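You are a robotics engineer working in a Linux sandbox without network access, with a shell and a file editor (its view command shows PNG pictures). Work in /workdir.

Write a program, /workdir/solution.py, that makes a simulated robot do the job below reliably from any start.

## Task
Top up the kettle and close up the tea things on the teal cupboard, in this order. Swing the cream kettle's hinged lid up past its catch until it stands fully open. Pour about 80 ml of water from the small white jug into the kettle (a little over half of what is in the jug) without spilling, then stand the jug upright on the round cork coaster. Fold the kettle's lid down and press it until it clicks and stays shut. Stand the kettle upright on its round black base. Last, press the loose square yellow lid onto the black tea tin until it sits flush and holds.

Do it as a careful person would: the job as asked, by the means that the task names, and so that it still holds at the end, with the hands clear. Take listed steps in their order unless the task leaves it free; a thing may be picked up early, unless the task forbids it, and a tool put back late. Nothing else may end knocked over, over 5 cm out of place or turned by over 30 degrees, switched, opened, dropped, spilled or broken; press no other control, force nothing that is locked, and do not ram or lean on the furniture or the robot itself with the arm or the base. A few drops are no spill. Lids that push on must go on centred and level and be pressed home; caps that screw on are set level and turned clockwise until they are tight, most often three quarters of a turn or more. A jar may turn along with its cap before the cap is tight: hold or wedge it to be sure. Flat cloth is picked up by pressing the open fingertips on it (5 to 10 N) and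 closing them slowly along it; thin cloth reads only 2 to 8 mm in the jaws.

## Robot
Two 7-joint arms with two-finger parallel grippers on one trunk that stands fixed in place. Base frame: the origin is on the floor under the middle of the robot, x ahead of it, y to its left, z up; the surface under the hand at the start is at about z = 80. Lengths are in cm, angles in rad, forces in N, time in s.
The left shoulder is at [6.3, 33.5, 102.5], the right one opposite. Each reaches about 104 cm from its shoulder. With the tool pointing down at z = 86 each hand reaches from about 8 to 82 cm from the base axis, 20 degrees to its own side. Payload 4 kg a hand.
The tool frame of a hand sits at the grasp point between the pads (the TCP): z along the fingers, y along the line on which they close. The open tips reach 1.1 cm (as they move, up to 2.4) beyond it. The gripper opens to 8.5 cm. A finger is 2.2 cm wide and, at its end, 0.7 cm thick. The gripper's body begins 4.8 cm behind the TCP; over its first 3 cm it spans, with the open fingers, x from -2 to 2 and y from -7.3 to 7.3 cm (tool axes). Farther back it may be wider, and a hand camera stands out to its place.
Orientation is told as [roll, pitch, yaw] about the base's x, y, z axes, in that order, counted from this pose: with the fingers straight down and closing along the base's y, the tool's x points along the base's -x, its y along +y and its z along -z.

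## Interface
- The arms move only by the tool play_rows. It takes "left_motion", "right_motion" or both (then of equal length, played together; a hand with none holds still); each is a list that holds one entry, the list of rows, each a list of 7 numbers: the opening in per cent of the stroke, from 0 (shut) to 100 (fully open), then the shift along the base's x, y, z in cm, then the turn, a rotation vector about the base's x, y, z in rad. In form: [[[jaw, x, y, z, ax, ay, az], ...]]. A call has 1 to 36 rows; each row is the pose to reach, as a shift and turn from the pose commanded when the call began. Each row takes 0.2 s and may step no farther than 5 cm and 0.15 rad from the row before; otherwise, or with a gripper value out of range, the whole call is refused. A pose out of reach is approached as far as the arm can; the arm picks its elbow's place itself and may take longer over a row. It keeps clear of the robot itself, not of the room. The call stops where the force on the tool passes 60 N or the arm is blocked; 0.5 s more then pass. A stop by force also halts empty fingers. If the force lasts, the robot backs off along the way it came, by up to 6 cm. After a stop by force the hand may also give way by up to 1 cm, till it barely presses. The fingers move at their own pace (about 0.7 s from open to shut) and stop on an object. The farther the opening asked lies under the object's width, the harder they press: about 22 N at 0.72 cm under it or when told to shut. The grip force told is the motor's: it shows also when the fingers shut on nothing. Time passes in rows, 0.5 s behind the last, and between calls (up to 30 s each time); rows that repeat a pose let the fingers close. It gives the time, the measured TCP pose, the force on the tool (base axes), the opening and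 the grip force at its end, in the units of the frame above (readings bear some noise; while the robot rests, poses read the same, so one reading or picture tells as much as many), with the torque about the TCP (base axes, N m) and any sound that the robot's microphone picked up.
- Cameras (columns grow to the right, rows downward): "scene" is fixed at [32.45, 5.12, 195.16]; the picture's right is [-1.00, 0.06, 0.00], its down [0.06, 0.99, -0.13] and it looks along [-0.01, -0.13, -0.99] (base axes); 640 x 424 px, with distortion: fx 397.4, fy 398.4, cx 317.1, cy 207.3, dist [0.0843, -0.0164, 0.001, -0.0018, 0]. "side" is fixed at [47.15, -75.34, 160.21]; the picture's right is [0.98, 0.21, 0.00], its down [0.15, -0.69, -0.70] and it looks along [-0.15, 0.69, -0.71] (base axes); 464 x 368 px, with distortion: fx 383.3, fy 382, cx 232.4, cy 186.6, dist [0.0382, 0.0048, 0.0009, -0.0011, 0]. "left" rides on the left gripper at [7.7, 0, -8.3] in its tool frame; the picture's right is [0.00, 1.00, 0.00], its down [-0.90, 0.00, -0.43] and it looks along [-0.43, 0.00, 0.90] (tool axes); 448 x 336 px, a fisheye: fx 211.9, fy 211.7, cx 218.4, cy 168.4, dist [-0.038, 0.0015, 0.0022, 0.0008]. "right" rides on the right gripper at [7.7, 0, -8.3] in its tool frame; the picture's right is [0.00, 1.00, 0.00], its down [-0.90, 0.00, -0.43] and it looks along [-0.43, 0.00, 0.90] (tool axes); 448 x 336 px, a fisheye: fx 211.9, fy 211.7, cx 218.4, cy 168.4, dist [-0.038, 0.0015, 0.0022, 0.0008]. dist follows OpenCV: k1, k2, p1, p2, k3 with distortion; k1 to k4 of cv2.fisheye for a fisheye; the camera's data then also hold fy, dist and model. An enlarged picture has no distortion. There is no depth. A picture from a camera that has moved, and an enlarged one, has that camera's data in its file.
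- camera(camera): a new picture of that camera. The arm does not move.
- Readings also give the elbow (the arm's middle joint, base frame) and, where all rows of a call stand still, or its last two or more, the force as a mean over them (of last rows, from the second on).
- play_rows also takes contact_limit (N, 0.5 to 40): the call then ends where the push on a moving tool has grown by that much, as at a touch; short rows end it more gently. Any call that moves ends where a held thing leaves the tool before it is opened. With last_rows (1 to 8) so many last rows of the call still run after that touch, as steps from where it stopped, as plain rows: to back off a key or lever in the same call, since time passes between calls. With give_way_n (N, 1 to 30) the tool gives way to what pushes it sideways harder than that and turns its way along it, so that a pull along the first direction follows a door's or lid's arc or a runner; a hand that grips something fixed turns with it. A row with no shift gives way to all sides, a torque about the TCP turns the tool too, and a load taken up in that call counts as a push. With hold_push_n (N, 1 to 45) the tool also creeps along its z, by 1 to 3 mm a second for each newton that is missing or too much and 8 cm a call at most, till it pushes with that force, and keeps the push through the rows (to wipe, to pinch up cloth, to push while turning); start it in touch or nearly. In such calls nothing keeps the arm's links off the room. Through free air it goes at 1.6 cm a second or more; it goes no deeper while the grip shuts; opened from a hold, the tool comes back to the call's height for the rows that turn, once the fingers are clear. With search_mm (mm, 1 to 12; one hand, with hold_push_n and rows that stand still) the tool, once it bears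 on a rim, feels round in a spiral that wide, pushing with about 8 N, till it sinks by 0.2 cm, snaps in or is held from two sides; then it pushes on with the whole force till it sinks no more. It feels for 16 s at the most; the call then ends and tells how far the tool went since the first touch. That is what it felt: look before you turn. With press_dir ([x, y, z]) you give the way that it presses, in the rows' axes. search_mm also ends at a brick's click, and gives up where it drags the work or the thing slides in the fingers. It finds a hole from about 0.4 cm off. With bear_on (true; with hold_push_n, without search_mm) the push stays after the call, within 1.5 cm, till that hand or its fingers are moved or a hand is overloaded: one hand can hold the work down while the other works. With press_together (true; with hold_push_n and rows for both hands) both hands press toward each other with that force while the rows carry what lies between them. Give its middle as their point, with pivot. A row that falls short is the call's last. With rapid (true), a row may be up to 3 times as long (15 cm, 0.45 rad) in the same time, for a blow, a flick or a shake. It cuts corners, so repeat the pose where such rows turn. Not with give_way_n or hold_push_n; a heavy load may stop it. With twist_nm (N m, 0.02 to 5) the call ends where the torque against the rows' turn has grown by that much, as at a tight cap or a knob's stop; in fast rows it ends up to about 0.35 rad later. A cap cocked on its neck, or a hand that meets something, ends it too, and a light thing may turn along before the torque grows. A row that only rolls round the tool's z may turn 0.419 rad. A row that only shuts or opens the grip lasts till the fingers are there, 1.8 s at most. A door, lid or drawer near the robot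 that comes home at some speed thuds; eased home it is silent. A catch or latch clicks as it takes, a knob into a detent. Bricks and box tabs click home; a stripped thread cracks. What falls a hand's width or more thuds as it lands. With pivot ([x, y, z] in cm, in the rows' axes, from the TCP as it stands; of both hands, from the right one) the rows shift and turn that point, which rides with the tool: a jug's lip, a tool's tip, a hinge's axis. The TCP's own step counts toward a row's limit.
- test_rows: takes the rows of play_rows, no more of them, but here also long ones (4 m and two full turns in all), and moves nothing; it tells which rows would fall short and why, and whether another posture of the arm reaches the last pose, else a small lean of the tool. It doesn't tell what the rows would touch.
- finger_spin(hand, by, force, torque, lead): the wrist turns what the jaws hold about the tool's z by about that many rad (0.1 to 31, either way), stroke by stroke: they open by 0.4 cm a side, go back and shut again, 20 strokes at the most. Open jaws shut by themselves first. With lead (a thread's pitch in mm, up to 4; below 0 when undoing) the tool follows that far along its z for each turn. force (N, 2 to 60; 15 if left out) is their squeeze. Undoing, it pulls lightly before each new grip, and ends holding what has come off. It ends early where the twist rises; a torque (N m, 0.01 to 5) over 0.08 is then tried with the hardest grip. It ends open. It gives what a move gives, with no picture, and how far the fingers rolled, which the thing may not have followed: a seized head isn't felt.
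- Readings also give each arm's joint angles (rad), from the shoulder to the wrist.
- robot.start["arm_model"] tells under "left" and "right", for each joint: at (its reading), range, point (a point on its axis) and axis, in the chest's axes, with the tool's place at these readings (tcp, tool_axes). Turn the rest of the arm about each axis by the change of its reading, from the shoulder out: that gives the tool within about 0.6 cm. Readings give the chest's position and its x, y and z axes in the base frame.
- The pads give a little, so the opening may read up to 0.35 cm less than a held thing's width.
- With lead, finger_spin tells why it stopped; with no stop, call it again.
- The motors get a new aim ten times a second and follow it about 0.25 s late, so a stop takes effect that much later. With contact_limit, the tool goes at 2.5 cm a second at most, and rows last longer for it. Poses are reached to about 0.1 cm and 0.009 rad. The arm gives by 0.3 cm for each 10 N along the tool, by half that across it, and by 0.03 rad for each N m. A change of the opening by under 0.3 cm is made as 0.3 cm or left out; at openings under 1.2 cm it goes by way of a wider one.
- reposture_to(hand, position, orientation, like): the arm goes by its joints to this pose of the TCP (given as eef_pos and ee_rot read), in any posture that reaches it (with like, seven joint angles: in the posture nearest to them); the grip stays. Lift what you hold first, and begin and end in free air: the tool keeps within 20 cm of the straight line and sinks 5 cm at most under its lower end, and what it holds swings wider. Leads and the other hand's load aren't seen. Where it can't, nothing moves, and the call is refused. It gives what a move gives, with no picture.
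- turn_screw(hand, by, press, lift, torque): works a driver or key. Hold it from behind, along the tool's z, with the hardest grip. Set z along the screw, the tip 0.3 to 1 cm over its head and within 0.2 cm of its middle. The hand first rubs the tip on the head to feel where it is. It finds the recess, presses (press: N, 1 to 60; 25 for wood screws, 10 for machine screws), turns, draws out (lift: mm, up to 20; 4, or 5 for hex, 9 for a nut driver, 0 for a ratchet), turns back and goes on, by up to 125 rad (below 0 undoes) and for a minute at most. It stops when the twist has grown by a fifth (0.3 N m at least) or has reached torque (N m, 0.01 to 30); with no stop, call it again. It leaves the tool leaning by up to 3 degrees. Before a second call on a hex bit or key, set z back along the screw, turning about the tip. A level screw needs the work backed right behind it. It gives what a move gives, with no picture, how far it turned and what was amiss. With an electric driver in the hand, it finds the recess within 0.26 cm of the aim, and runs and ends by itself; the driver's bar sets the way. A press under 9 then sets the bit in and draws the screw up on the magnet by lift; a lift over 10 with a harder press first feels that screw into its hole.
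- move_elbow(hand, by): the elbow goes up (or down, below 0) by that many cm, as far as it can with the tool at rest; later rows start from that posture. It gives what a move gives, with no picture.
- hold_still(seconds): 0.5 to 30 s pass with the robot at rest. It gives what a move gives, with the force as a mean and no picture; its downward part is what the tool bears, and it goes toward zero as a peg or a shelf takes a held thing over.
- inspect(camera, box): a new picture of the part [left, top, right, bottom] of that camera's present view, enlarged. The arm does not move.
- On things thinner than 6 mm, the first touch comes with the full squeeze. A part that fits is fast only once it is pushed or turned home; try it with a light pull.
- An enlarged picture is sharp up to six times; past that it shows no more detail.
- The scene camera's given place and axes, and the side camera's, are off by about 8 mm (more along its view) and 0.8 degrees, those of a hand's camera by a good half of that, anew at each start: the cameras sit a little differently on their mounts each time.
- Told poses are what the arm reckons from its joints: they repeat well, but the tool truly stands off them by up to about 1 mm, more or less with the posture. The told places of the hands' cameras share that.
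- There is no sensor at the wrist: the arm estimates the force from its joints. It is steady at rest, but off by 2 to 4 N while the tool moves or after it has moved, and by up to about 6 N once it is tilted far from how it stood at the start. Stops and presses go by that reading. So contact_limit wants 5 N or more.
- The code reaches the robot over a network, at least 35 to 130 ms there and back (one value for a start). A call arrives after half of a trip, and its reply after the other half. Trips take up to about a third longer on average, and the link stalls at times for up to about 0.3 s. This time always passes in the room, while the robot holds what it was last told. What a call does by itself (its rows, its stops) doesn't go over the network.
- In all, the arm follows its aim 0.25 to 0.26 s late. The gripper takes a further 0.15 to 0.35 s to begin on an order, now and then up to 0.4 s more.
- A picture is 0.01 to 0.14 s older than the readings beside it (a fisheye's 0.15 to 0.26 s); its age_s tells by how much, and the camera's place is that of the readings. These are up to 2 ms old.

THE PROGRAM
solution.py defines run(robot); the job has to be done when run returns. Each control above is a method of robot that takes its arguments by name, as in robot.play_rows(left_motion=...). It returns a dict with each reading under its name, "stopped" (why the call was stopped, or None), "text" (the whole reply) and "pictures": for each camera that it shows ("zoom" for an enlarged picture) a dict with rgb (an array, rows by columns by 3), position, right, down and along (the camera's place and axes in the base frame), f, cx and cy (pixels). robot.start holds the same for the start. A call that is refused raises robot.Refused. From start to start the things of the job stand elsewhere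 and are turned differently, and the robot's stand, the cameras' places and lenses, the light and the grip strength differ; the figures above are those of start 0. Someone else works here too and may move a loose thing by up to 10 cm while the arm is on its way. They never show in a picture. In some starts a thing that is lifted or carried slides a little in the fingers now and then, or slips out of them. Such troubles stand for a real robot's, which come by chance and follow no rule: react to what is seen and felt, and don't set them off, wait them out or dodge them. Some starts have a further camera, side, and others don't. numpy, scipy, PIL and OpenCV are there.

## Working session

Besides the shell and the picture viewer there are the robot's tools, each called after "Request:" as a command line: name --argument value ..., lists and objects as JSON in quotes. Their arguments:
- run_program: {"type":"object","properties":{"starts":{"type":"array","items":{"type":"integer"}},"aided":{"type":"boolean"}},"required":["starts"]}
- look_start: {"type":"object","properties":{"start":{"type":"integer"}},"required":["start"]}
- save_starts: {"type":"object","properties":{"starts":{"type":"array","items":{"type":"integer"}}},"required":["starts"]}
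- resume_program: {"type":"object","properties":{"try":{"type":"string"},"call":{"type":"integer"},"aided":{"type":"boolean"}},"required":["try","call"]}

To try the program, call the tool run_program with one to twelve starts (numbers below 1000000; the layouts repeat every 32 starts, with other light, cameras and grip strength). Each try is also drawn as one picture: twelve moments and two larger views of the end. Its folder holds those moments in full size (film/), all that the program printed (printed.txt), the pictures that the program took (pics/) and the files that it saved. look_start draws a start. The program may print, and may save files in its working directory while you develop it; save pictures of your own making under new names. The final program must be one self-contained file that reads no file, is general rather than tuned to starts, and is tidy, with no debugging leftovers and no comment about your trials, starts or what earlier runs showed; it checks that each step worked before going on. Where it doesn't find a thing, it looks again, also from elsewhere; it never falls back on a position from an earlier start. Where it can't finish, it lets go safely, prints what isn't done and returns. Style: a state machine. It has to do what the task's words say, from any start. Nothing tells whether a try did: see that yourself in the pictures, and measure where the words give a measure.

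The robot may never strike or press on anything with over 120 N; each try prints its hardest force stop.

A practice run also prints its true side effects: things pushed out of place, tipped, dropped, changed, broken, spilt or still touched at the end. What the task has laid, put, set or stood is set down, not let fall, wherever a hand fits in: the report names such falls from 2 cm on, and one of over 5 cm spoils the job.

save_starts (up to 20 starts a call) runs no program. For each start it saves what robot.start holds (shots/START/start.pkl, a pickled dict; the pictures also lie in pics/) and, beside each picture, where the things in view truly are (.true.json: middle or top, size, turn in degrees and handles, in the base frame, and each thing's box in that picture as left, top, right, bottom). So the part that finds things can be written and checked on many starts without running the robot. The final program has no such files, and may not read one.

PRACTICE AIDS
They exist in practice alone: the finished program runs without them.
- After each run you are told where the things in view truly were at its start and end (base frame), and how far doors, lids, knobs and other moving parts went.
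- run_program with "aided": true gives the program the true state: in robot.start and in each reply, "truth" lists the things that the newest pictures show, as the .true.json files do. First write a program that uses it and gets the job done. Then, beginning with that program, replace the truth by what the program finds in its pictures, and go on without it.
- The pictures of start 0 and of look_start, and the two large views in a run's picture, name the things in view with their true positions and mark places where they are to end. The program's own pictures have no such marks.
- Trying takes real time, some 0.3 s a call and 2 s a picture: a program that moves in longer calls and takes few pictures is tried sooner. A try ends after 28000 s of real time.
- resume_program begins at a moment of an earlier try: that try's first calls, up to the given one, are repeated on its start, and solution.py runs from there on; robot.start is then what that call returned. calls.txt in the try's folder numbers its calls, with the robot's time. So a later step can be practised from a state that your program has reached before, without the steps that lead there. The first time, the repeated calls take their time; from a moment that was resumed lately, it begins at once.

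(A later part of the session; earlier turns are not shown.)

Request:
run_program --starts '[64,65,66,68,69,70,71,74,75,76]' --aided true

```text
start 64: the program ran to its end; ended at 398 s after 169 calls; force stops 0; side effects: none; picture: runs/021_start64/film.png
truly, at the start (base frame, cm): kettle lid middle [37.8, -13.0, 99.9], turned to -0.0 degrees (shut 0.0, open 82.0); milk jug middle [55.1, 3.4, 85.0], turned -177.0 degrees; kettle middle [35.0, -12.8, 89.8], turned 177.0 degrees; coaster middle [36.9, 12.5, 80.3], turned 20.0 degrees; electric kettle base top [56.1, -36.7, 81.7], turned -62.0 degrees; tea tin middle [62.0, 19.3, 85.6], turned 75.0 degrees; kettle switch middle [33.1, -3.0, 82.2], turned to -0.0 degrees (shut 0.0, open 14.0); lid middle [46.0, 27.0, 80.9], turned 0.0 degrees
truly, at the end (base frame, cm): kettle lid middle [56.0, -36.6, 101.5], turned to -0.0 degrees (shut 0.0, open 82.0); milk jug middle [38.6, 12.1, 85.6], turned -15.0 degrees; kettle middle [56.0, -33.8, 91.4], turned 90.0 degrees; coaster middle [36.9, 12.5, 80.3], turned 19.0 degrees; electric kettle base top [56.1, -36.7, 81.7], turned -62.0 degrees; tea tin middle [62.1, 19.4, 85.6], turned 76.0 degrees; kettle plug middle [66.8, -46.0, 98.0], turned -90.0 degrees; teaspoon middle [35.0, 37.0, 80.7], turned 10.0 degrees; dial middle [57.0, 38.0, 84.8], turned to 0.0 degrees (shut 0.0, open 355.0); kettle cord middle [62.3, -50.2, 86.3]; kitchen timer middle [57.0, 38.0, 81.7], turned -90.0 degrees; kettle base middle [56.1, -36.7, 81.1], turned -152.0 degrees; teapot middle [39.6, 75.0, 91.9], turned 0.0 degrees; lid middle [62.1, 19.4, 90.7], turned 166.0 degrees; kettle switch middle [65.7, -31.4, 83.8], turned to 0.0 degrees (shut 0.0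, open 14.0)
truly, parts that move: kettle lid turns from 0 (shut) to 82 (open) degrees: -0 at the start, -0 to 82 on the way, -0 at the end; kettle switch turns from 0 (shut) to 14 (open) degrees: -0 at the start, -0 to -0 on the way, 0 at the end; dial turns from 0 (shut) to 355 (open) degrees: 0 at the start, 0 to 0 on the way, 0 at the end; left tea cupboard door turns from 0 (shut) to 108 (open) degrees: 0 at the start, 0 to 0 on the way, 0 at the end
     ~ heard: click
   held kettle off [ 0.24 -0.02 -0.11] yaw 0 tilt 29 t 269.9
   down: F [-2.9 -3.9 -5. ] (np.float64(0.06378722074239485), np.float64(0.006138824471272605))
   seat (56.0 -36.6 81.6 y90 t0) (56.1 -36.7 80.0 y0 t0)
   lid (62.0 19.3 89.9 y165 t0) (62.0 19.3 80.0 y75 t0)
     ~ heard: snap
done {'kettle': '(56.0 -36.6 81.6 y90 t0)', 'base': '(56.1 -36.7 80.0 y0 t0)', 'jug': '(36.9 12.6 80.6 y-15 t0)', 'coaster': '(36.9 12.5 80.0 y0 t0)', 'lid': '(62.1 19.4 89.8 y166 t0)', 'tin': '(62.1 19.4 80.0 y76 t0)'} 0 -0.0

start 65: the program crashed; ended at 326 s after 148 calls; force stops 0; side effects: none; picture: runs/021_start65/film.png
truly, at the start (base frame, cm): kettle lid middle [45.4, -16.8, 99.9], turned to -0.0 degrees (shut 0.0, open 82.0); milk jug middle [40.7, 4.1, 85.0], turned 12.0 degrees; kettle middle [45.5, -14.0, 89.8], turned 90.0 degrees; coaster middle [32.2, 20.0, 80.3], turned 61.0 degrees; electric kettle base top [40.8, -38.5, 81.7], turned -67.0 degrees; tea tin middle [60.9, 14.4, 85.6], turned -126.0 degrees; lid middle [46.0, 27.0, 80.9], turned 0.0 degrees; kettle switch middle [55.2, -11.6, 82.2], turned to -0.0 degrees (shut 0.0, open 14.0)
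truly, at the end (base frame, cm): kettle lid middle [45.6, -23.7, 99.9], turned to -0.0 degrees (shut 0.0, open 82.0); milk jug middle [31.2, 18.5, 85.6], turned -120.0 degrees; kettle middle [45.9, -20.9, 89.8], turned 85.0 degrees; coaster middle [32.2, 20.0, 80.3], turned 61.0 degrees; electric kettle base top [40.6, -40.6, 81.7], turned -62.0 degrees; tea tin middle [60.9, 14.4, 85.6], turned -126.0 degrees; kettle plug middle [66.8, -46.0, 98.0], turned -90.0 degrees; kettle base middle [40.6, -40.6, 81.1], turned -152.0 degrees; kettle cord middle [56.0, -49.1, 86.3]; teaspoon middle [35.0, 37.0, 80.7], turned 10.0 degrees; dial middle [57.0, 38.0, 84.8], turned to 0.0 degrees (shut 0.0, open 355.0); lid middle [46.0, 27.0, 80.9], turned 0.0 degrees; kitchen timer middle [57.0, 38.0, 81.7], turned -90.0 degrees; teapot middle [39.6, 75.0, 91.9], turned 0.0 degrees; kettle switch middle [55.7, -19.4, 82.2], turned to 0.0 degrees (shut 0.0, open 14.0)
truly, parts that move: kettle lid turns from 0 (shut) to 82 (open) degrees: -0 at the start, -0 to 82 on the way, -0 at the end; kettle switch turns from 0 (shut) to 14 (open) degrees: -0 at the start, -0 to -0 on the way, 0 at the end; dial turns from 0 (shut) to 355 (open) degrees: 0 at the start, 0 to 0 on the way, 0 at the end; right tea cupboard door turns from 0 (shut) to 108 (open) degrees: 0 at the start, 0 to 0 on the way, 0 at the end
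   held jug off [-0.03  0.27 -0.52] yaw -5 tilt 1 t 125.5
   held jug off [-0.03 -0.23 -0.29] yaw 0 tilt 2 t 191.4
   see jug off [-0.2 -0.2  0. ] yaw 1 tilt 0 t 208.2
     ~ heard: click
     MOVED kettle base [40.8, -38.5, 81.1] -157.0 [40.6, -40.6, 81.1] -152.0 t 306.8
     ~ stopped in row 15 (right hand): the held thing left the tool; the commanded pose is now the measured one
TROUBLE in move_kettle 306.8 the thing slipped out of the fingers
Traceback (most recent call last):
  File "solution.py", line 1153, in run
    try: state = getattr(job, state)()
                 ~~~~~~~~~~~~~~~~~~~^^
  File "solution.py", line 1043, in move_kettle
    self.take("kettle", take, (1.9, 2.8))
    ~~~~~~~~~^^^^^^^^^^^^^^^^^^^^^^^^^^^^
  File "solution.py", line 897, in take
    self.controls.move(self.hand, poses[2:], GENTLE, rest=3)
    ~~~~~~~~~~~~~~~~~~^^^^^^^^^^^^^^^^^^^^^^^^^^^^^^^^^^^^^^
  File "solution.py", line 519, in move
    stopped = self.play(hand, np.concatenate([rows] + [rows[-1:]] * rest)[:36], **limits)
  File "solution.py", line 507, in play
    raise Slipped("the thing slipped out of the fingers")
<run_path>.Slipped: the thing slipped out of the fingers

During handling of the above exception, another exception occurred:

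Traceback (most recent call last):
  File "solution.py", line 1159, in run
    job.eyes.survey(); state=RETRY.get(state,state)
    ~~~~~~~~~~~~~~~^^
  File "solution.py", line 650, in survey
    self.controls.travel(hand, overview_options(hand, 10))
    ~~~~~~~~~~~~~~~~~~~~^^^^^^^^^^^^^^^^^^^^^^^^^^^^^^^^^^
  File "solution.py", line 531, in travel
    route = insist(lambda: self.planner.routes(hand, options, gap, tries=16), f"move the {hand} hand on")
  File "solution.py", line 467, in insist
    raise Trouble(f"found no way to {what}")
<run_path>.Trouble: found no way to move the left hand on

start 66: the program ran to its end; ended at 411 s after 184 calls; force stops 0; side effects: none; picture: runs/021_start66/film.png
truly, at the start (base frame, cm): kettle lid middle [56.5, -12.5, 99.9], turned to -0.0 degrees (shut 0.0, open 82.0); milk jug middle [32.0, 1.9, 85.0], turned -91.0 degrees; kettle middle [53.7, -12.4, 89.8], turned 178.0 degrees; coaster middle [33.2, 25.4, 80.3], turned -39.0 degrees; electric kettle base top [57.4, -42.9, 81.7], turned -2.0 degrees; tea tin middle [52.8, 5.6, 85.6], turned -106.0 degrees
truly, at the end (base frame, cm): kettle lid middle [47.2, -11.6, 99.9], turned to -0.0 degrees (shut 0.0, open 82.0); milk jug middle [32.4, 26.9, 85.6], turned 120.0 degrees; kettle middle [48.6, -14.0, 89.8], turned -60.0 degrees; coaster middle [33.2, 25.4, 80.3], turned -39.0 degrees; electric kettle base top [57.4, -42.9, 81.7], turned -2.0 degrees; tea tin middle [52.8, 5.6, 85.6], turned -106.0 degrees; kettle plug middle [66.8, -46.0, 98.0], turned -90.0 degrees; teaspoon middle [35.0, 37.0, 80.7], turned 10.0 degrees; dial middle [57.0, 38.0, 84.8], turned to 0.0 degrees (shut 0.0, open 355.0); lid middle [46.0, 27.0, 80.9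], turned 0.0 degrees; kitchen timer middle [57.0, 38.0, 81.7], turned -90.0 degrees; kettle switch middle [41.4, -20.9, 82.2], turned to 0.0 degrees (shut 0.0, open 14.0); kettle base middle [57.4, -42.9, 81.1], turned -92.0 degrees; teapot middle [39.6, 75.0, 91.9], turned 0.0 degrees; kettle cord middle [66.9, -48.5, 84.5]
truly, parts that move: kettle lid turns from 0 (shut) to 82 (open) degrees: -0 at the start, -0 to 82 on the way, -0 at the end; dial turns from 0 (shut) to 355 (open) degrees: 0 at the start, 0 to 0 on the way, 0 at the end; kettle switch turns from 0 (shut) to 14 (open) degrees: -0 at the start, -0 to -0 on the way, 0 at the end; left tea cupboard door turns from 0 (shut) to 108 (open) degrees: 0 at the start, 0 to 0 on the way, 0 at the end
   held kettle off [-1.35  0.03  0.2 ] yaw -0 tilt 40 t 79.7
   down: F [ 3.1  1.5 -2.5] (np.float64(0.1316804139603031), np.float64(0.010728297476713578))
     ~ heard: click
   see kettle off [-0.1  0.3  0. ] yaw 0 tilt 0 t 319.3
TROUBLE in move_kettle 327.8 found no way to carry the kettle
TROUBLE in move_kettle 367.1 found no way to carry the kettle
TROUBLE in move_kettle 405.2 found no way to carry the kettle
move_kettle {'kettle': '(47.2 -11.6 80.0 y-60 t0)', 'base': '(57.4 -42.9 80.0 y0 t0)', 'jug': '(33.3 25.3 80.6 y120 t0)', 'coaster': '(33.2 25.4 80.0 y0 t0)', 'lid': '(46.0 27.0 80.0 y0 t0)', 'tin': '(52.8 5.6 80.0 y-106 t0)'} 0 -0.0

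start 68: the program ran to its end; ended at 403 s after 174 calls; force stops 0; side effects: none; picture: runs/021_start68/film.png
truly, at the start (base frame, cm): kettle lid middle [52.8, -15.2, 99.9], turned to -0.0 degrees (shut 0.0, open 82.0); milk jug middle [32.6, 1.5, 85.0], turned 3.0 degrees; kettle middle [55.6, -15.3, 89.8], turned -2.0 degrees; coaster middle [32.2, 15.9, 80.3], turned -90.0 degrees; electric kettle base top [53.0, -37.7, 81.7], turned -100.0 degrees; tea tin middle [59.4, 16.9, 85.6], turned 144.0 degrees; lid middle [46.0, 22.0, 80.9], turned 0.0 degrees
truly, at the end (base frame, cm): kettle lid middle [53.0, -37.8, 101.5], turned to -0.0 degrees (shut 0.0, open 82.0); milk jug middle [30.6, 16.8, 85.6], turned 150.0 degrees; kettle middle [52.2, -40.5, 91.4], turned -105.0 degrees; coaster middle [32.2, 15.9, 80.3], turned -90.0 degrees; electric kettle base top [53.0, -37.7, 81.7], turned -100.0 degrees; tea tin middle [59.4, 16.9, 85.6], turned 144.0 degrees; kettle switch middle [42.3, -40.4, 83.8], turned to 0.0 degrees (shut 0.0, open 14.0); kettle plug middle [66.8, -51.0, 98.0], turned -90.0 degrees; teaspoon middle [35.0, 32.0, 80.7], turned 10.0 degrees; teapot middle [39.6, 70.0, 91.9], turned 0.0 degrees; dial middle [57.0, 33.0, 84.8], turned to 0.0 degrees (shut 0.0, open 355.0); kettle cord middle [58.8, -51.5, 85.1]; kettle base middle [53.0, -37.7, 81.1], turned 170.0 degrees; kitchen timer middle [57.0, 33.0, 81.7], turned -90.0 degrees; lid middle [59.4, 16.9, 90.8], turned -36.0 degrees
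truly, parts that move: kettle lid turns from 0 (shut) to 82 (open) degrees: -0 at the start, -0 to 82 on the way, -0 at the end; dial turns from 0 (shut) to 355 (open) degrees: 0 at the start, 0 to 0 on the way, 0 at the end; kettle switch turns from 0 (shut) to 14 (open) degrees: -0 at the start, -0 to -0 on the way, 0 at the end; left tea cupboard door turns from 0 (shut) to 108 (open) degrees: 0 at the start, 0 to 0 on the way, 0 at the end
     ~ heard: click
   held kettle off [-0.1  -0.47 -0.08] yaw -0 tilt 33 t 305.2
   down: F [-0.1 -3.4 -4. ] (np.float64(0.1377527297568135), np.float64(0.0026110001699258634))
   seat (52.9 -37.8 81.6 y-105 t0) (53.0 -37.7 80.0 y0 t0)
     ~ heard: snap
   lid (59.4 16.9 89.9 y-36 t0) (59.4 16.9 80.0 y144 t0)
done {'kettle': '(52.9 -37.8 81.6 y-105 t0)', 'base': '(53.0 -37.7 80.0 y0 t0)', 'jug': '(32.2 15.9 80.6 y150 t0)', 'coaster': '(32.2 15.9 80.0 y0 t0)', 'lid': '(59.4 16.9 89.9 y-36 t0)', 'tin': '(59.4 16.9 80.0 y144 t0)'} 0 -0.0

start 69: the program ran to its end; ended at 81 s after 39 calls; force stops 0; side effects: electric kettle tipped; electric kettle is still touched; picture: runs/021_start69/film.png
truly, at the start (base frame, cm): kettle lid middle [53.4, -9.7, 99.9], turned to -0.0 degrees (shut 0.0, open 82.0); milk jug middle [29.9, 2.3, 85.0], turned -100.0 degrees; kettle middle [50.6, -9.6, 89.8], turned 180.0 degrees; coaster middle [33.2, 24.5, 80.3], turned 106.0 degrees; electric kettle base top [35.8, -39.0, 81.7], turned 22.0 degrees; tea tin middle [61.3, 9.1, 85.6], turned -19.0 degrees; kettle switch middle [48.2, 0.1, 82.2], turned to -0.0 degrees (shut 0.0, open 14.0); lid middle [46.0, 27.0, 80.9], turned 0.0 degrees
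truly, at the end (base frame, cm): kettle lid middle [62.4, -9.8, 101.5], turned to -0.0 degrees (shut 0.0, open 82.0); milk jug middle [29.9, 2.3, 85.0], turned -100.0 degrees; kettle middle [53.2, -9.5, 96.7], turned 179.0 degrees; coaster middle [33.2, 24.5, 80.3], turned 106.0 degrees; electric kettle base top [35.8, -39.0, 81.7], turned 22.0 degrees; tea tin middle [61.3, 9.1, 85.6], turned -19.0 degrees; kettle switch middle [46.3, 0.4, 93.3], turned to -0.0 degrees (shut 0.0, open 14.0); teaspoon middle [35.0, 37.0, 80.7], turned 10.0 degrees; kettle cord middle [55.6, -40.6, 86.7]; dial middle [57.0, 38.0, 84.8], turned to 0.0 degrees (shut 0.0, open 355.0); kettle plug middle [66.8, -46.0, 98.0], turned -90.0 degrees; lid middle [46.0, 27.0, 80.9], turned 0.0 degrees; kitchen timer middle [57.0, 38.0, 81.7], turned -90.0 degrees; teapot middle [39.6, 75.0, 91.9], turned 0.0 degrees; kettle base middle [35.8, -39.0, 81.1], turned -68.0 degrees
truly, parts that move: kettle lid turns from 0 (shut) to 82 (open) degrees: -0 at the start, -0 to -0 on the way, -0 at the end; kettle switch turns from 0 (shut) to 14 (open) degrees: -0 at the start, -0 to -0 on the way, -0 at the end; dial turns from 0 (shut) to 355 (open) degrees: 0 at the start, 0 to 0 on the way, 0 at the end
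   held kettle off [-3.06  0.2   0.75] yaw -0 tilt 47 t 81.0
TROUBLE in arrange_kettle 81.0 found no way to set the kettle down
RECOVERY FAILED found no way to set it down
arrange_kettle {'kettle': '(47.9 -9.4 88.0 y179 t47)', 'base': '(35.8 -39.0 80.0 y0 t0)', 'jug': '(30.2 4.1 80.0 y-100 t0)', 'coaster': '(33.2 24.5 80.0 y0 t0)', 'lid': '(46.0 27.0 80.0 y0 t0)', 'tin': '(61.3 9.1 80.0 y-19 t0)'} 0 -0.0

start 70: the program ran to its end; ended at 240 s after 105 calls; force stops 0; side effects: none; picture: runs/021_start70/film.png
truly, at the start (base frame, cm): kettle lid middle [41.5, -9.5, 99.9], turned to -0.0 degrees (shut 0.0, open 82.0); milk jug middle [32.4, 6.7, 85.0], turned -3.0 degrees; kettle middle [38.7, -9.1, 89.8], turned 172.0 degrees; coaster middle [32.1, 19.9, 80.3], turned 39.0 degrees; electric kettle base top [43.5, -32.5, 81.7], turned -4.0 degrees; tea tin middle [48.8, 14.3, 85.6], turned 16.0 degrees; kettle switch middle [37.7, 0.8, 82.2], turned to -0.0 degrees (shut 0.0, open 14.0); kettle base middle [43.5, -32.5, 81.1], turned -94.0 degrees
truly, at the end (base frame, cm): kettle lid middle [36.5, -8.8, 105.6], turned to 81.8 degrees (shut 0.0, open 82.0); milk jug middle [32.4, 6.7, 85.0], turned -3.0 degrees; kettle middle [38.6, -9.1, 89.8], turned 172.0 degrees; coaster middle [32.1, 19.9, 80.3], turned 39.0 degrees; electric kettle base top [43.5, -32.5, 81.7], turned -4.0 degrees; tea tin middle [48.8, 14.3, 85.6], turned 16.0 degrees; kettle plug middle [66.8, -46.0, 98.0], turned -90.0 degrees; teaspoon middle [35.0, 37.0, 80.7], turned 10.0 degrees; dial middle [57.0, 38.0, 84.8], turned to 0.0 degrees (shut 0.0, open 355.0); kettle base middle [43.5, -32.5, 81.1], turned -94.0 degrees; lid middle [46.0, 27.0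, 80.9], turned 0.0 degrees; kettle cord middle [60.6, -41.4, 84.5]; kitchen timer middle [57.0, 38.0, 81.7], turned -90.0 degrees; teapot middle [39.6, 75.0, 91.9], turned 0.0 degrees
truly, parts that move: kettle lid turns from 0 (shut) to 82 (open) degrees: -0 at the start, -0 to 82 on the way, 81.8 at the end; kettle switch turns from 0 (shut) to 14 (open) degrees: -0 at the start, -0 to -0 on the way, 0 at the end; dial turns from 0 (shut) to 355 (open) degrees: 0 at the start, 0 to 0 on the way, 0 at the end
TROUBLE in arrange_jug 99.0 found no way to turn the jug for pouring
TROUBLE in arrange_jug 154.3 found no way to turn the jug for pouring
TROUBLE in arrange_jug 220.5 found no way to turn the jug for pouring
arrange_jug {'kettle': '(41.4 -9.5 80.0 y172 t0)', 'base': '(43.5 -32.5 80.0 y0 t0)', 'jug': '(30.6 6.8 80.0 y-3 t0)', 'coaster': '(32.1 19.9 80.0 y0 t0)', 'lid': '(46.0 27.0 80.0 y0 t0)', 'tin': '(48.8 14.3 80.0 y16 t0)'} 0 81.8

start 71: the program ran to its end; ended at 412 s after 175 calls; force stops 0; side effects: none; picture: runs/021_start71/film.png
truly, at the start (base frame, cm): kettle lid middle [58.6, -4.5, 99.9], turned to -0.0 degrees (shut 0.0, open 82.0); milk jug middle [36.6, 5.8, 85.0], turned 0.0 degrees; kettle middle [61.1, -3.3, 89.8], turned 27.0 degrees; coaster middle [38.1, 18.2, 80.3], turned -100.0 degrees; electric kettle base top [58.0, -37.9, 81.7], turned -105.0 degrees; tea tin middle [66.8, 16.7, 85.6], turned -47.0 degrees; lid middle [51.0, 22.0, 80.9], turned 0.0 degrees; teaspoon middle [40.0, 32.0, 80.7], turned 10.0 degrees
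truly, at the end (base frame, cm): kettle lid middle [57.9, -37.9, 101.5], turned to -0.0 degrees (shut 0.0, open 82.0); milk jug middle [36.3, 18.2, 85.6], turned -180.0 degrees; kettle middle [60.4, -36.6, 91.4], turned 30.0 degrees; coaster middle [38.1, 18.2, 80.3], turned -100.0 degrees; electric kettle base top [58.0, -37.9, 81.7], turned -105.0 degrees; tea tin middle [66.9, 16.7, 85.6], turned -47.0 degrees; teaspoon middle [40.0, 32.0, 80.7], turned 10.0 degrees; teapot middle [44.6, 70.0, 91.9], turned 0.0 degrees; kettle plug middle [71.8, -51.0, 98.0], turned -90.0 degrees; dial middle [62.0, 33.0, 84.8], turned to 0.0 degrees (shut 0.0, open 355.0); kettle base middle [58.0, -37.9, 81.1], turned 165.0 degrees; kettle cord middle [63.1, -51.4, 85.3]; kitchen timer middle [62.0, 33.0, 81.7], turned -90.0 degrees; kettle switch middle [67.3, -43.8, 83.8], turned to 0.0 degrees (shut 0.0, open 14.0)
truly, parts that move: kettle lid turns from 0 (shut) to 82 (open) degrees: -0 at the start, -0 to 82 on the way, -0 at the end; dial turns from 0 (shut) to 355 (open) degrees: 0 at the start, 0 to 0 on the way, 0 at the end; kettle switch turns from 0 (shut) to 14 (open) degrees: -0 at the start, -0 to -0 on the way, 0 at the end; left tea cupboard door turns from 0 (shut) to 108 (open) degrees: 0 at the start, 0 to 0 on the way, 0 at the end
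   see kettle off [0.2 0.2 0. ] yaw -4 tilt 0 t 80.0
     ~ heard: click
   see kettle off [-0.4 -0.2  0. ] yaw 2 tilt 0 t 269.7
   held kettle off [ 0.43  0.25 -0.16] yaw -0 tilt 32 t 297.9
   held kettle off [ 0.49  0.22 -0.1 ] yaw 0 tilt 33 t 304.4
   down: F [-1.  -0.4 -5.7] (np.float64(0.1863659663069386), np.float64(0.006693704112843873))
   seat (58.0 -38.0 81.6 y30 t0) (58.0 -37.9 80.0 y0 t0)
   lid (66.8 16.7 89.9 y-48 t0) (66.8 16.7 80.0 y-47 t0)
     ~ heard: snap
done {'kettle': '(58.0 -38.0 81.6 y30 t0)', 'base': '(58.0 -37.9 80.0 y0 t0)', 'jug': '(38.1 18.2 80.6 y-180 t0)', 'coaster': '(38.1 18.2 80.0 y0 t0)', 'lid': '(66.9 16.7 89.8 y-48 t0)', 'tin': '(66.9 16.7 80.0 y-47 t0)'} 0 -0.0

start 74: the program ran to its end; ended at 410 s after 202 calls; force stops 0; side effects: electric kettle is still touched; picture: runs/021_start74/film.png
truly, at the start (base frame, cm): kettle lid middle [53.3, -17.1, 99.9], turned to -0.0 degrees (shut 0.0, open 82.0); milk jug middle [32.4, 1.0, 85.0], turned 89.0 degrees; kettle middle [55.8, -15.8, 89.8], turned 28.0 degrees; coaster middle [32.5, 20.2, 80.3], turned 59.0 degrees; electric kettle base top [51.3, -39.3, 81.9], turned -135.0 degrees; tea tin middle [47.6, 2.9, 85.6], turned -158.0 degrees; lid middle [46.0, 22.0, 80.9], turned 0.0 degrees
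truly, at the end (base frame, cm): kettle lid middle [44.2, -44.6, 106.1], turned to -0.0 degrees (shut 0.0, open 82.0); milk jug middle [30.6, 19.2, 85.6], turned -157.0 degrees; kettle middle [49.6, -40.0, 98.4], turned 42.0 degrees; coaster middle [32.5, 20.3, 80.3], turned 58.0 degrees; electric kettle base top [51.9, -38.0, 81.7], turned -126.0 degrees; tea tin middle [47.6, 2.9, 85.6], turned -158.0 degrees; kettle switch middle [60.3, -43.5, 92.9], turned to -0.0 degrees (shut 0.0, open 14.0); kettle plug middle [66.8, -51.0, 98.0], turned -90.0 degrees; kettle cord middle [58.4, -48.9, 85.4]; kettle base middle [51.9, -38.0, 81.1], turned 144.0 degrees; teaspoon middle [35.0, 32.0, 80.7], turned 10.0 degrees; teapot middle [39.6, 70.0, 91.9], turned 0.0 degrees; dial middle [57.0, 33.0, 84.8], turned to 0.0 degrees (shut 0.0, open 355.0); kitchen timer middle [57.0, 33.0, 81.7], turned -90.0 degrees; lid middle [46.0, 22.0, 80.9], turned 0.0 degrees
truly, parts that move: kettle lid turns from 0 (shut) to 82 (open) degrees: -0 at the start, -0 to 82 on the way, -0 at the end; dial turns from 0 (shut) to 355 (open) degrees: 0 at the start, 0 to 0 on the way, 0 at the end; kettle switch turns from 0 (shut) to 14 (open) degrees: -0 at the start, -0 to -0 on the way, -0 at the end; right tea cupboard door turns from 0 (shut) to 108 (open) degrees: 0 at the start, 0 to 0 on the way, 0 at the end; left tea cupboard door turns from 0 (shut) to 108 (open) degrees: 0 at the start, 0 to 0 on the way, 0 at the end
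   held jug off [-0.13 -0.1  -0.33] yaw 5 tilt 1 t 116.6
   held jug off [ 0.07 -0.22 -0.45] yaw -4 tilt 6 t 197.1
   see jug off [-0.34 -0.1   0.  ] yaw -7 tilt 0 t 209.3
     ~ heard: click
   held kettle off [ 0.17  0.34 -0.07] yaw 0 tilt 32 t 266.1
   held kettle off [ 0.37  0.31 -0.13] yaw -0 tilt 33 t 270.4
     MOVED kettle base [51.3, -39.3, 81.4] 135.0 [51.9, -38.2, 81.3] 127.0 t 279.0
     ~ stopped in row 10 (right hand): the force on the tool changed by as much as was asked; the commanded pose now lies on the row's line, as far along as 
   down: F [-1.1  1.  -7. ] (np.float64(1.9461611395603675), np.float64(0.06663013622585783))
   see kettle off [0.52 1.52 0.1 ] yaw -2 tilt 3 t 289.9
   see base off [0.8 0.9 0. ] yaw 0 tilt 1 t 289.9
   seat (52.1 -37.4 81.7 y43 t3) (52.1 -38.4 80.0 y0 t0)
TROUBLE in move_kettle 295.5 the kettle does not sit in its base
   held kettle off [ 0.47  0.5  -0.47] yaw 0 tilt 24 t 344.1
TROUBLE in move_kettle 344.1 the kettle has slid in the fingers
     ~ stopped in row 15 (right hand): the force on the tool changed by as much as was asked; the commanded pose now lies on the row's line, as far along as 
   held kettle off [0.29 0.11 0.03] yaw 0 tilt 27 t 410.0
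TROUBLE in move_kettle 410.0 the kettle has slid in the fingers
RECOVERY FAILED found no way to set it down
move_kettle {'kettle': '(51.1 -38.7 88.4 y42 t27)', 'base': '(51.9 -38.0 80.0 y0 t0)', 'jug': '(32.3 19.9 80.6 y-157 t0)', 'coaster': '(32.5 20.3 80.0 y0 t0)', 'lid': '(46.0 22.0 80.0 y0 t0)', 'tin': '(47.6 2.9 80.0 y-158 t0)'} 0 -0.0

start 75: the program ran to its end; ended at 436 s after 187 calls; force stops 0; side effects: none; picture: runs/021_start75/film.png
truly, at the start (base frame, cm): kettle lid middle [35.0, -5.3, 99.9], turned to -0.0 degrees (shut 0.0, open 82.0); milk jug middle [34.2, 9.1, 85.0], turned -180.0 degrees; kettle middle [37.8, -5.4, 89.8], turned -2.0 degrees; coaster middle [31.8, 24.8, 80.3], turned -33.0 degrees; electric kettle base top [45.6, -30.7, 81.7], turned -23.0 degrees; tea tin middle [53.3, 18.9, 85.6], turned 152.0 degrees; kettle switch middle [40.0, -15.1, 82.2], turned to -0.0 degrees (shut 0.0, open 14.0); lid middle [46.0, 32.0, 80.9], turned 0.0 degrees
truly, at the end (base frame, cm): kettle lid middle [45.6, -30.8, 101.5], turned to -0.0 degrees (shut 0.0, open 82.0); milk jug middle [30.2, 25.7, 85.6], turned 150.0 degrees; kettle middle [44.9, -33.4, 91.4], turned -105.0 degrees; coaster middle [31.8, 24.8, 80.3], turned -33.0 degrees; electric kettle base top [45.6, -30.7, 81.7], turned -23.0 degrees; tea tin middle [53.3, 18.9, 85.6], turned 153.0 degrees; kettle plug middle [66.8, -41.0, 98.0], turned -90.0 degrees; kettle switch middle [34.9, -33.3, 83.8], turned to 0.0 degrees (shut 0.0, open 14.0); teaspoon middle [35.0, 42.0, 80.7], turned 10.0 degrees; dial middle [57.0, 43.0, 84.8], turned to 0.0 degrees (shut 0.0, open 355.0); lid middle [53.3, 18.9, 90.7], turned -28.0 degrees; kettle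 base middle [45.6, -30.7, 81.1], turned -113.0 degrees; kitchen timer middle [57.0, 43.0, 81.7], turned -90.0 degrees; kettle cord middle [61.3, -41.2, 84.6]
truly, parts that move: kettle lid turns from 0 (shut) to 82 (open) degrees: -0 at the start, -0 to 82 on the way, -0 at the end; kettle switch turns from 0 (shut) to 14 (open) degrees: -0 at the start, -0 to -0 on the way, 0 at the end; dial turns from 0 (shut) to 355 (open) degrees: 0 at the start, 0 to 0 on the way, 0 at the end; left tea cupboard door turns from 0 (shut) to 108 (open) degrees: 0 at the start, 0 to 0 on the way, 0 at the end
   down: F [-1.9 -0.6 -0.3] (np.float64(0.09991304930015561), np.float64(0.01590873475740367))
     ~ heard: click
   see kettle off [-0.3  0.2  0. ] yaw -0 tilt 0 t 307.0
   held kettle off [-0.28  0.11  0.01] yaw -0 tilt 27 t 334.6
   down: F [ 1.  -2.  -4.2] (np.float64(0.07237686621881712), np.float64(0.0030576213818643504))
   seat (45.6 -30.7 81.6 y-105 t0) (45.6 -30.7 80.0 y0 t0)
   lid (53.3 18.9 89.9 y-28 t0) (53.3 18.9 80.0 y152 t0)
     ~ heard: snap
done {'kettle': '(45.6 -30.7 81.6 y-105 t0)', 'base': '(45.6 -30.7 80.0 y0 t0)', 'jug': '(31.8 24.8 80.6 y150 t0)', 'coaster': '(31.8 24.8 80.0 y0 t0)', 'lid': '(53.3 18.9 89.8 y-28 t0)', 'tin': '(53.3 18.9 80.0 y153 t0)'} 0 -0.0

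start 76: the program ran to its end; ended at 116 s after 69 calls; force stops 0; side effects: none; picture: runs/021_start76/film.png
truly, at the start (base frame, cm): kettle lid middle [61.3, -4.9, 99.9], turned to -0.0 degrees (shut 0.0, open 82.0); milk jug middle [54.0, 11.1, 85.0], turned 76.0 degrees; kettle middle [64.1, -5.0, 89.8], turned 0.0 degrees; coaster middle [48.3, 28.2, 80.3], turned -62.0 degrees; electric kettle base top [68.4, -27.7, 81.7], turned 43.0 degrees; tea tin middle [75.4, 11.3, 85.6], turned -107.0 degrees
truly, at the end (base frame, cm): kettle lid middle [61.3, -4.9, 99.9], turned to -0.0 degrees (shut 0.0, open 82.0); milk jug middle [54.0, 11.1, 85.0], turned 76.0 degrees; kettle middle [64.1, -5.0, 89.8], turned 0.0 degrees; coaster middle [48.3, 28.2, 80.3], turned -62.0 degrees; electric kettle base top [68.4, -27.7, 81.7], turned 43.0 degrees; tea tin middle [75.4, 11.3, 85.6], turned -107.0 degrees; teaspoon middle [50.0, 42.0, 80.7], turned 10.0 degrees; lid middle [61.0, 32.0, 80.9], turned 0.0 degrees
truly, parts that move: kettle lid turns from 0 (shut) to 82 (open) degrees: -0 at the start, -0 to -0 on the way, -0 at the end; kettle switch turns from 0 (shut) to 14 (open) degrees: -0 at the start, -0 to -0 on the way, -0 at the end
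TROUBLE in arrange_kettle 48.4 found no way to bring the kettle within reach
TROUBLE in arrange_kettle 79.8 found no way to bring the kettle within reach
TROUBLE in arrange_kettle 110.8 found no way to bring the kettle within reach
arrange_kettle {'kettle': '(61.3 -5.0 80.0 y0 t0)', 'base': '(68.4 -27.7 80.0 y0 t0)', 'jug': '(53.6 9.4 80.0 y76 t0)', 'coaster': '(48.3 28.2 80.0 y0 t0)', 'lid': '(61.0 32.0 80.0 y0 t0)', 'tin': '(75.4 11.3 80.0 y-107 t0)'} 0 -0.0
```

```bash
cd /workdir; ls runs | head -60; head -c 1500 runs/021_start69/calls.txt; echo; tail -12 runs/021_start69/calls.txt | cut -c1-300; cat dev/x1.py dev/x2.py dev/x3.py
```

```text
003_start0
004_start25
005_start25
006_start5
007_start5
008_start0
009_start0
010_start0
011_start0
012_start1
012_start10
012_start14
012_start19
012_start2
012_start21
012_start22
012_start24
012_start3
012_start4
012_start5
012_start8
013_start0
014_start0
014_start1
015_start14
015_start16
016_start16
017_start14
017_start16
017_start25
017_start3
018_start10
018_start16
018_start17
018_start18
018_start3
018_start8
019_start25
020_start35
020_start41
021_start64
021_start65
021_start66
021_start68
021_start69
021_start70
021_start71
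021_start74
021_start75
021_start76
1 4.8 s play_rows
2 8.6 s play_rows
3 9.5 s move_elbow
4 10.6 s play_rows
5 15.5 s play_rows
6 19.1 s play_rows
7 19.9 s move_elbow
8 21.1 s play_rows
9 21.1 s inspect
10 21.2 s inspect
11 24.3 s play_rows
12 24.4 s camera
13 27.4 s play_rows
14 28.3 s move_elbow
15 29.5 s play_rows
16 29.5 s camera
17 29.6 s inspect
18 29.7 s inspect
19 32.7 s play_rows
20 32.8 s camera
21 35.9 s play_rows
22 36.8 s move_elbow
23 37.9 s play_rows
24 38.0 s camera
25 38.1 s camera
26 41.7 s play_rows
27 41.8 s inspect
28 44.8 s play_rows
29 45.7 s move_elbow
30 46.9 s play_rows
31 66.2 s play_rows
32 69.8 s play_rows
33 69.9 s inspect
34 71.3 s play_rows
35 74.5 s play_rows
36 76.7 s play_rows
37 81.0 s play_rows
38 81.1 s inspect
39 81.2 s camera

28 44.8 s play_rows
29 45.7 s move_elbow
30 46.9 s play_rows
31 66.2 s play_rows
32 69.8 s play_rows
33 69.9 s inspect
34 71.3 s play_rows
35 74.5 s play_rows
36 76.7 s play_rows
37 81.0 s play_rows
38 81.1 s inspect
39 81.2 s camera
Eyes=TruthEyes
def run(robot):
    job=Job(robot); c=job.controls; e=job.eyes; h='right'; c.openings[h]=0
    def st(tag):
        e.shot('scene'); c.call('inspect',camera='scene',box=[90,60,230,200]); T=e.truth
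        print(tag,'base',T['electric kettle base']['top'],'kettle',pp(true_pose(T,'kettle')),T['kettle']['centre'],T['kettle']['foot_top_z'],'F',c.force(h),'tcp',c.pose(h)[:3,3])
    st('start')
    hold=inverse(true_pose(e.truth,'kettle'))@c.pose(h); print(hold)
    stand=standing(*e.truth['electric kettle base']['top'][:2],np.radians(e.truth['kettle']['yaw']),81.7)
    rock=rocking(stand,hold)[::-1]
    c.move(h,[shift(z=.8)@rock[0]],GENTLE); st('near')
    for k,p in enumerate(rock): c.move(h,[p],CREEP,rest=1); st(k)
    c.grip(h,5); st('open')
Eyes=TruthEyes
def save(job,hand,point,radius,tag):
    c=job.controls; T=c.pose(hand); a=unit(np.array([-.43,0,.9])); R=T[:3,:3]@np.array([[0,1,0],np.cross(a,[0,1,0]),a]).T; p=apply(T,(7.7,0,-8.3))
    q=(np.array(point)-p)@R; r=np.hypot(*q[:2])+1e-9; uv=q[:2]/r*np.arctan2(r,q[2])*212+(218,168); s=radius/np.linalg.norm(q)*212
    box=[int(v) for v in np.clip([*(uv-s),*(uv+s)],0,[448,336,448,336])]
    pic=c.call('inspect',camera=hand,box=box)['pictures']['zoom']; e=job.eyes
    pickle.dump(dict(cam=hand,pic=pic,tag=tag,tools={h:c.pose(h) for h in SIDES},truth=dict(e.truth)),open('pic%03d_%s.pkl'%(e.n,tag),'wb')); e.n+=1
def run(robot):
    job=Job(robot); job.eyes.job=job; job.survey(); c=job.controls; B=job.world.poses['base'][:3,3]
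    for lean,side in(((-.25,0),0),((-.3,-.6),-1.2)):
        opts=[Option([tool_at(B+(0,0,2),side+d,lean)@shift(-3,0,-20)],abs(d)) for d in (0,.5,-.5,1,-1,2,-2,3)]
        r=job.planner.routes('right',opts,8.5)[0]; c.move('right',r.way,BRISK,rest=2); save(job,'right',B+(2,-2,2),15,'base')
Eyes=TruthEyes
def run(robot):
    job=Job(robot); job.eyes.job=job; job.survey(); job.arrange_kettle(); c=job.controls; e=job.eyes
    route=job.choices.swings(True,tight=.3)[0]; h=route.hand; K=job.world.poses['kettle']
    print(h,route.cost,(inverse(K)@route.poses[1]).round(2),(inverse(K)@route.poses[-2]).round(2))
    def st(tag,P):
        e.shot(h,str(tag)); T=e.truth; print(tag,pp(true_pose(T,'kettle')),T['kettle lid']['now'],'F',c.force(h),'gap',c.gap(h),'err',c.pose(h)[:3,3]-P[:3,3],c.readings[h+'_joint angles'])
    poses=job.reach(route,'kettle',KNOB_OPENING); c.move(h,poses[1:2],GENTLE); st('at',poses[1]); c.grip(h,0); st('grip',poses[1])
    for k in range(3,14,2): c.move(h,poses[k-1:k+1],GENTLE); st(k,poses[k])
    c.grip(h,KNOB_OPENING); st('open',poses[13]); c.move(h,poses[14:],GENTLE); st('off',poses[14])
```

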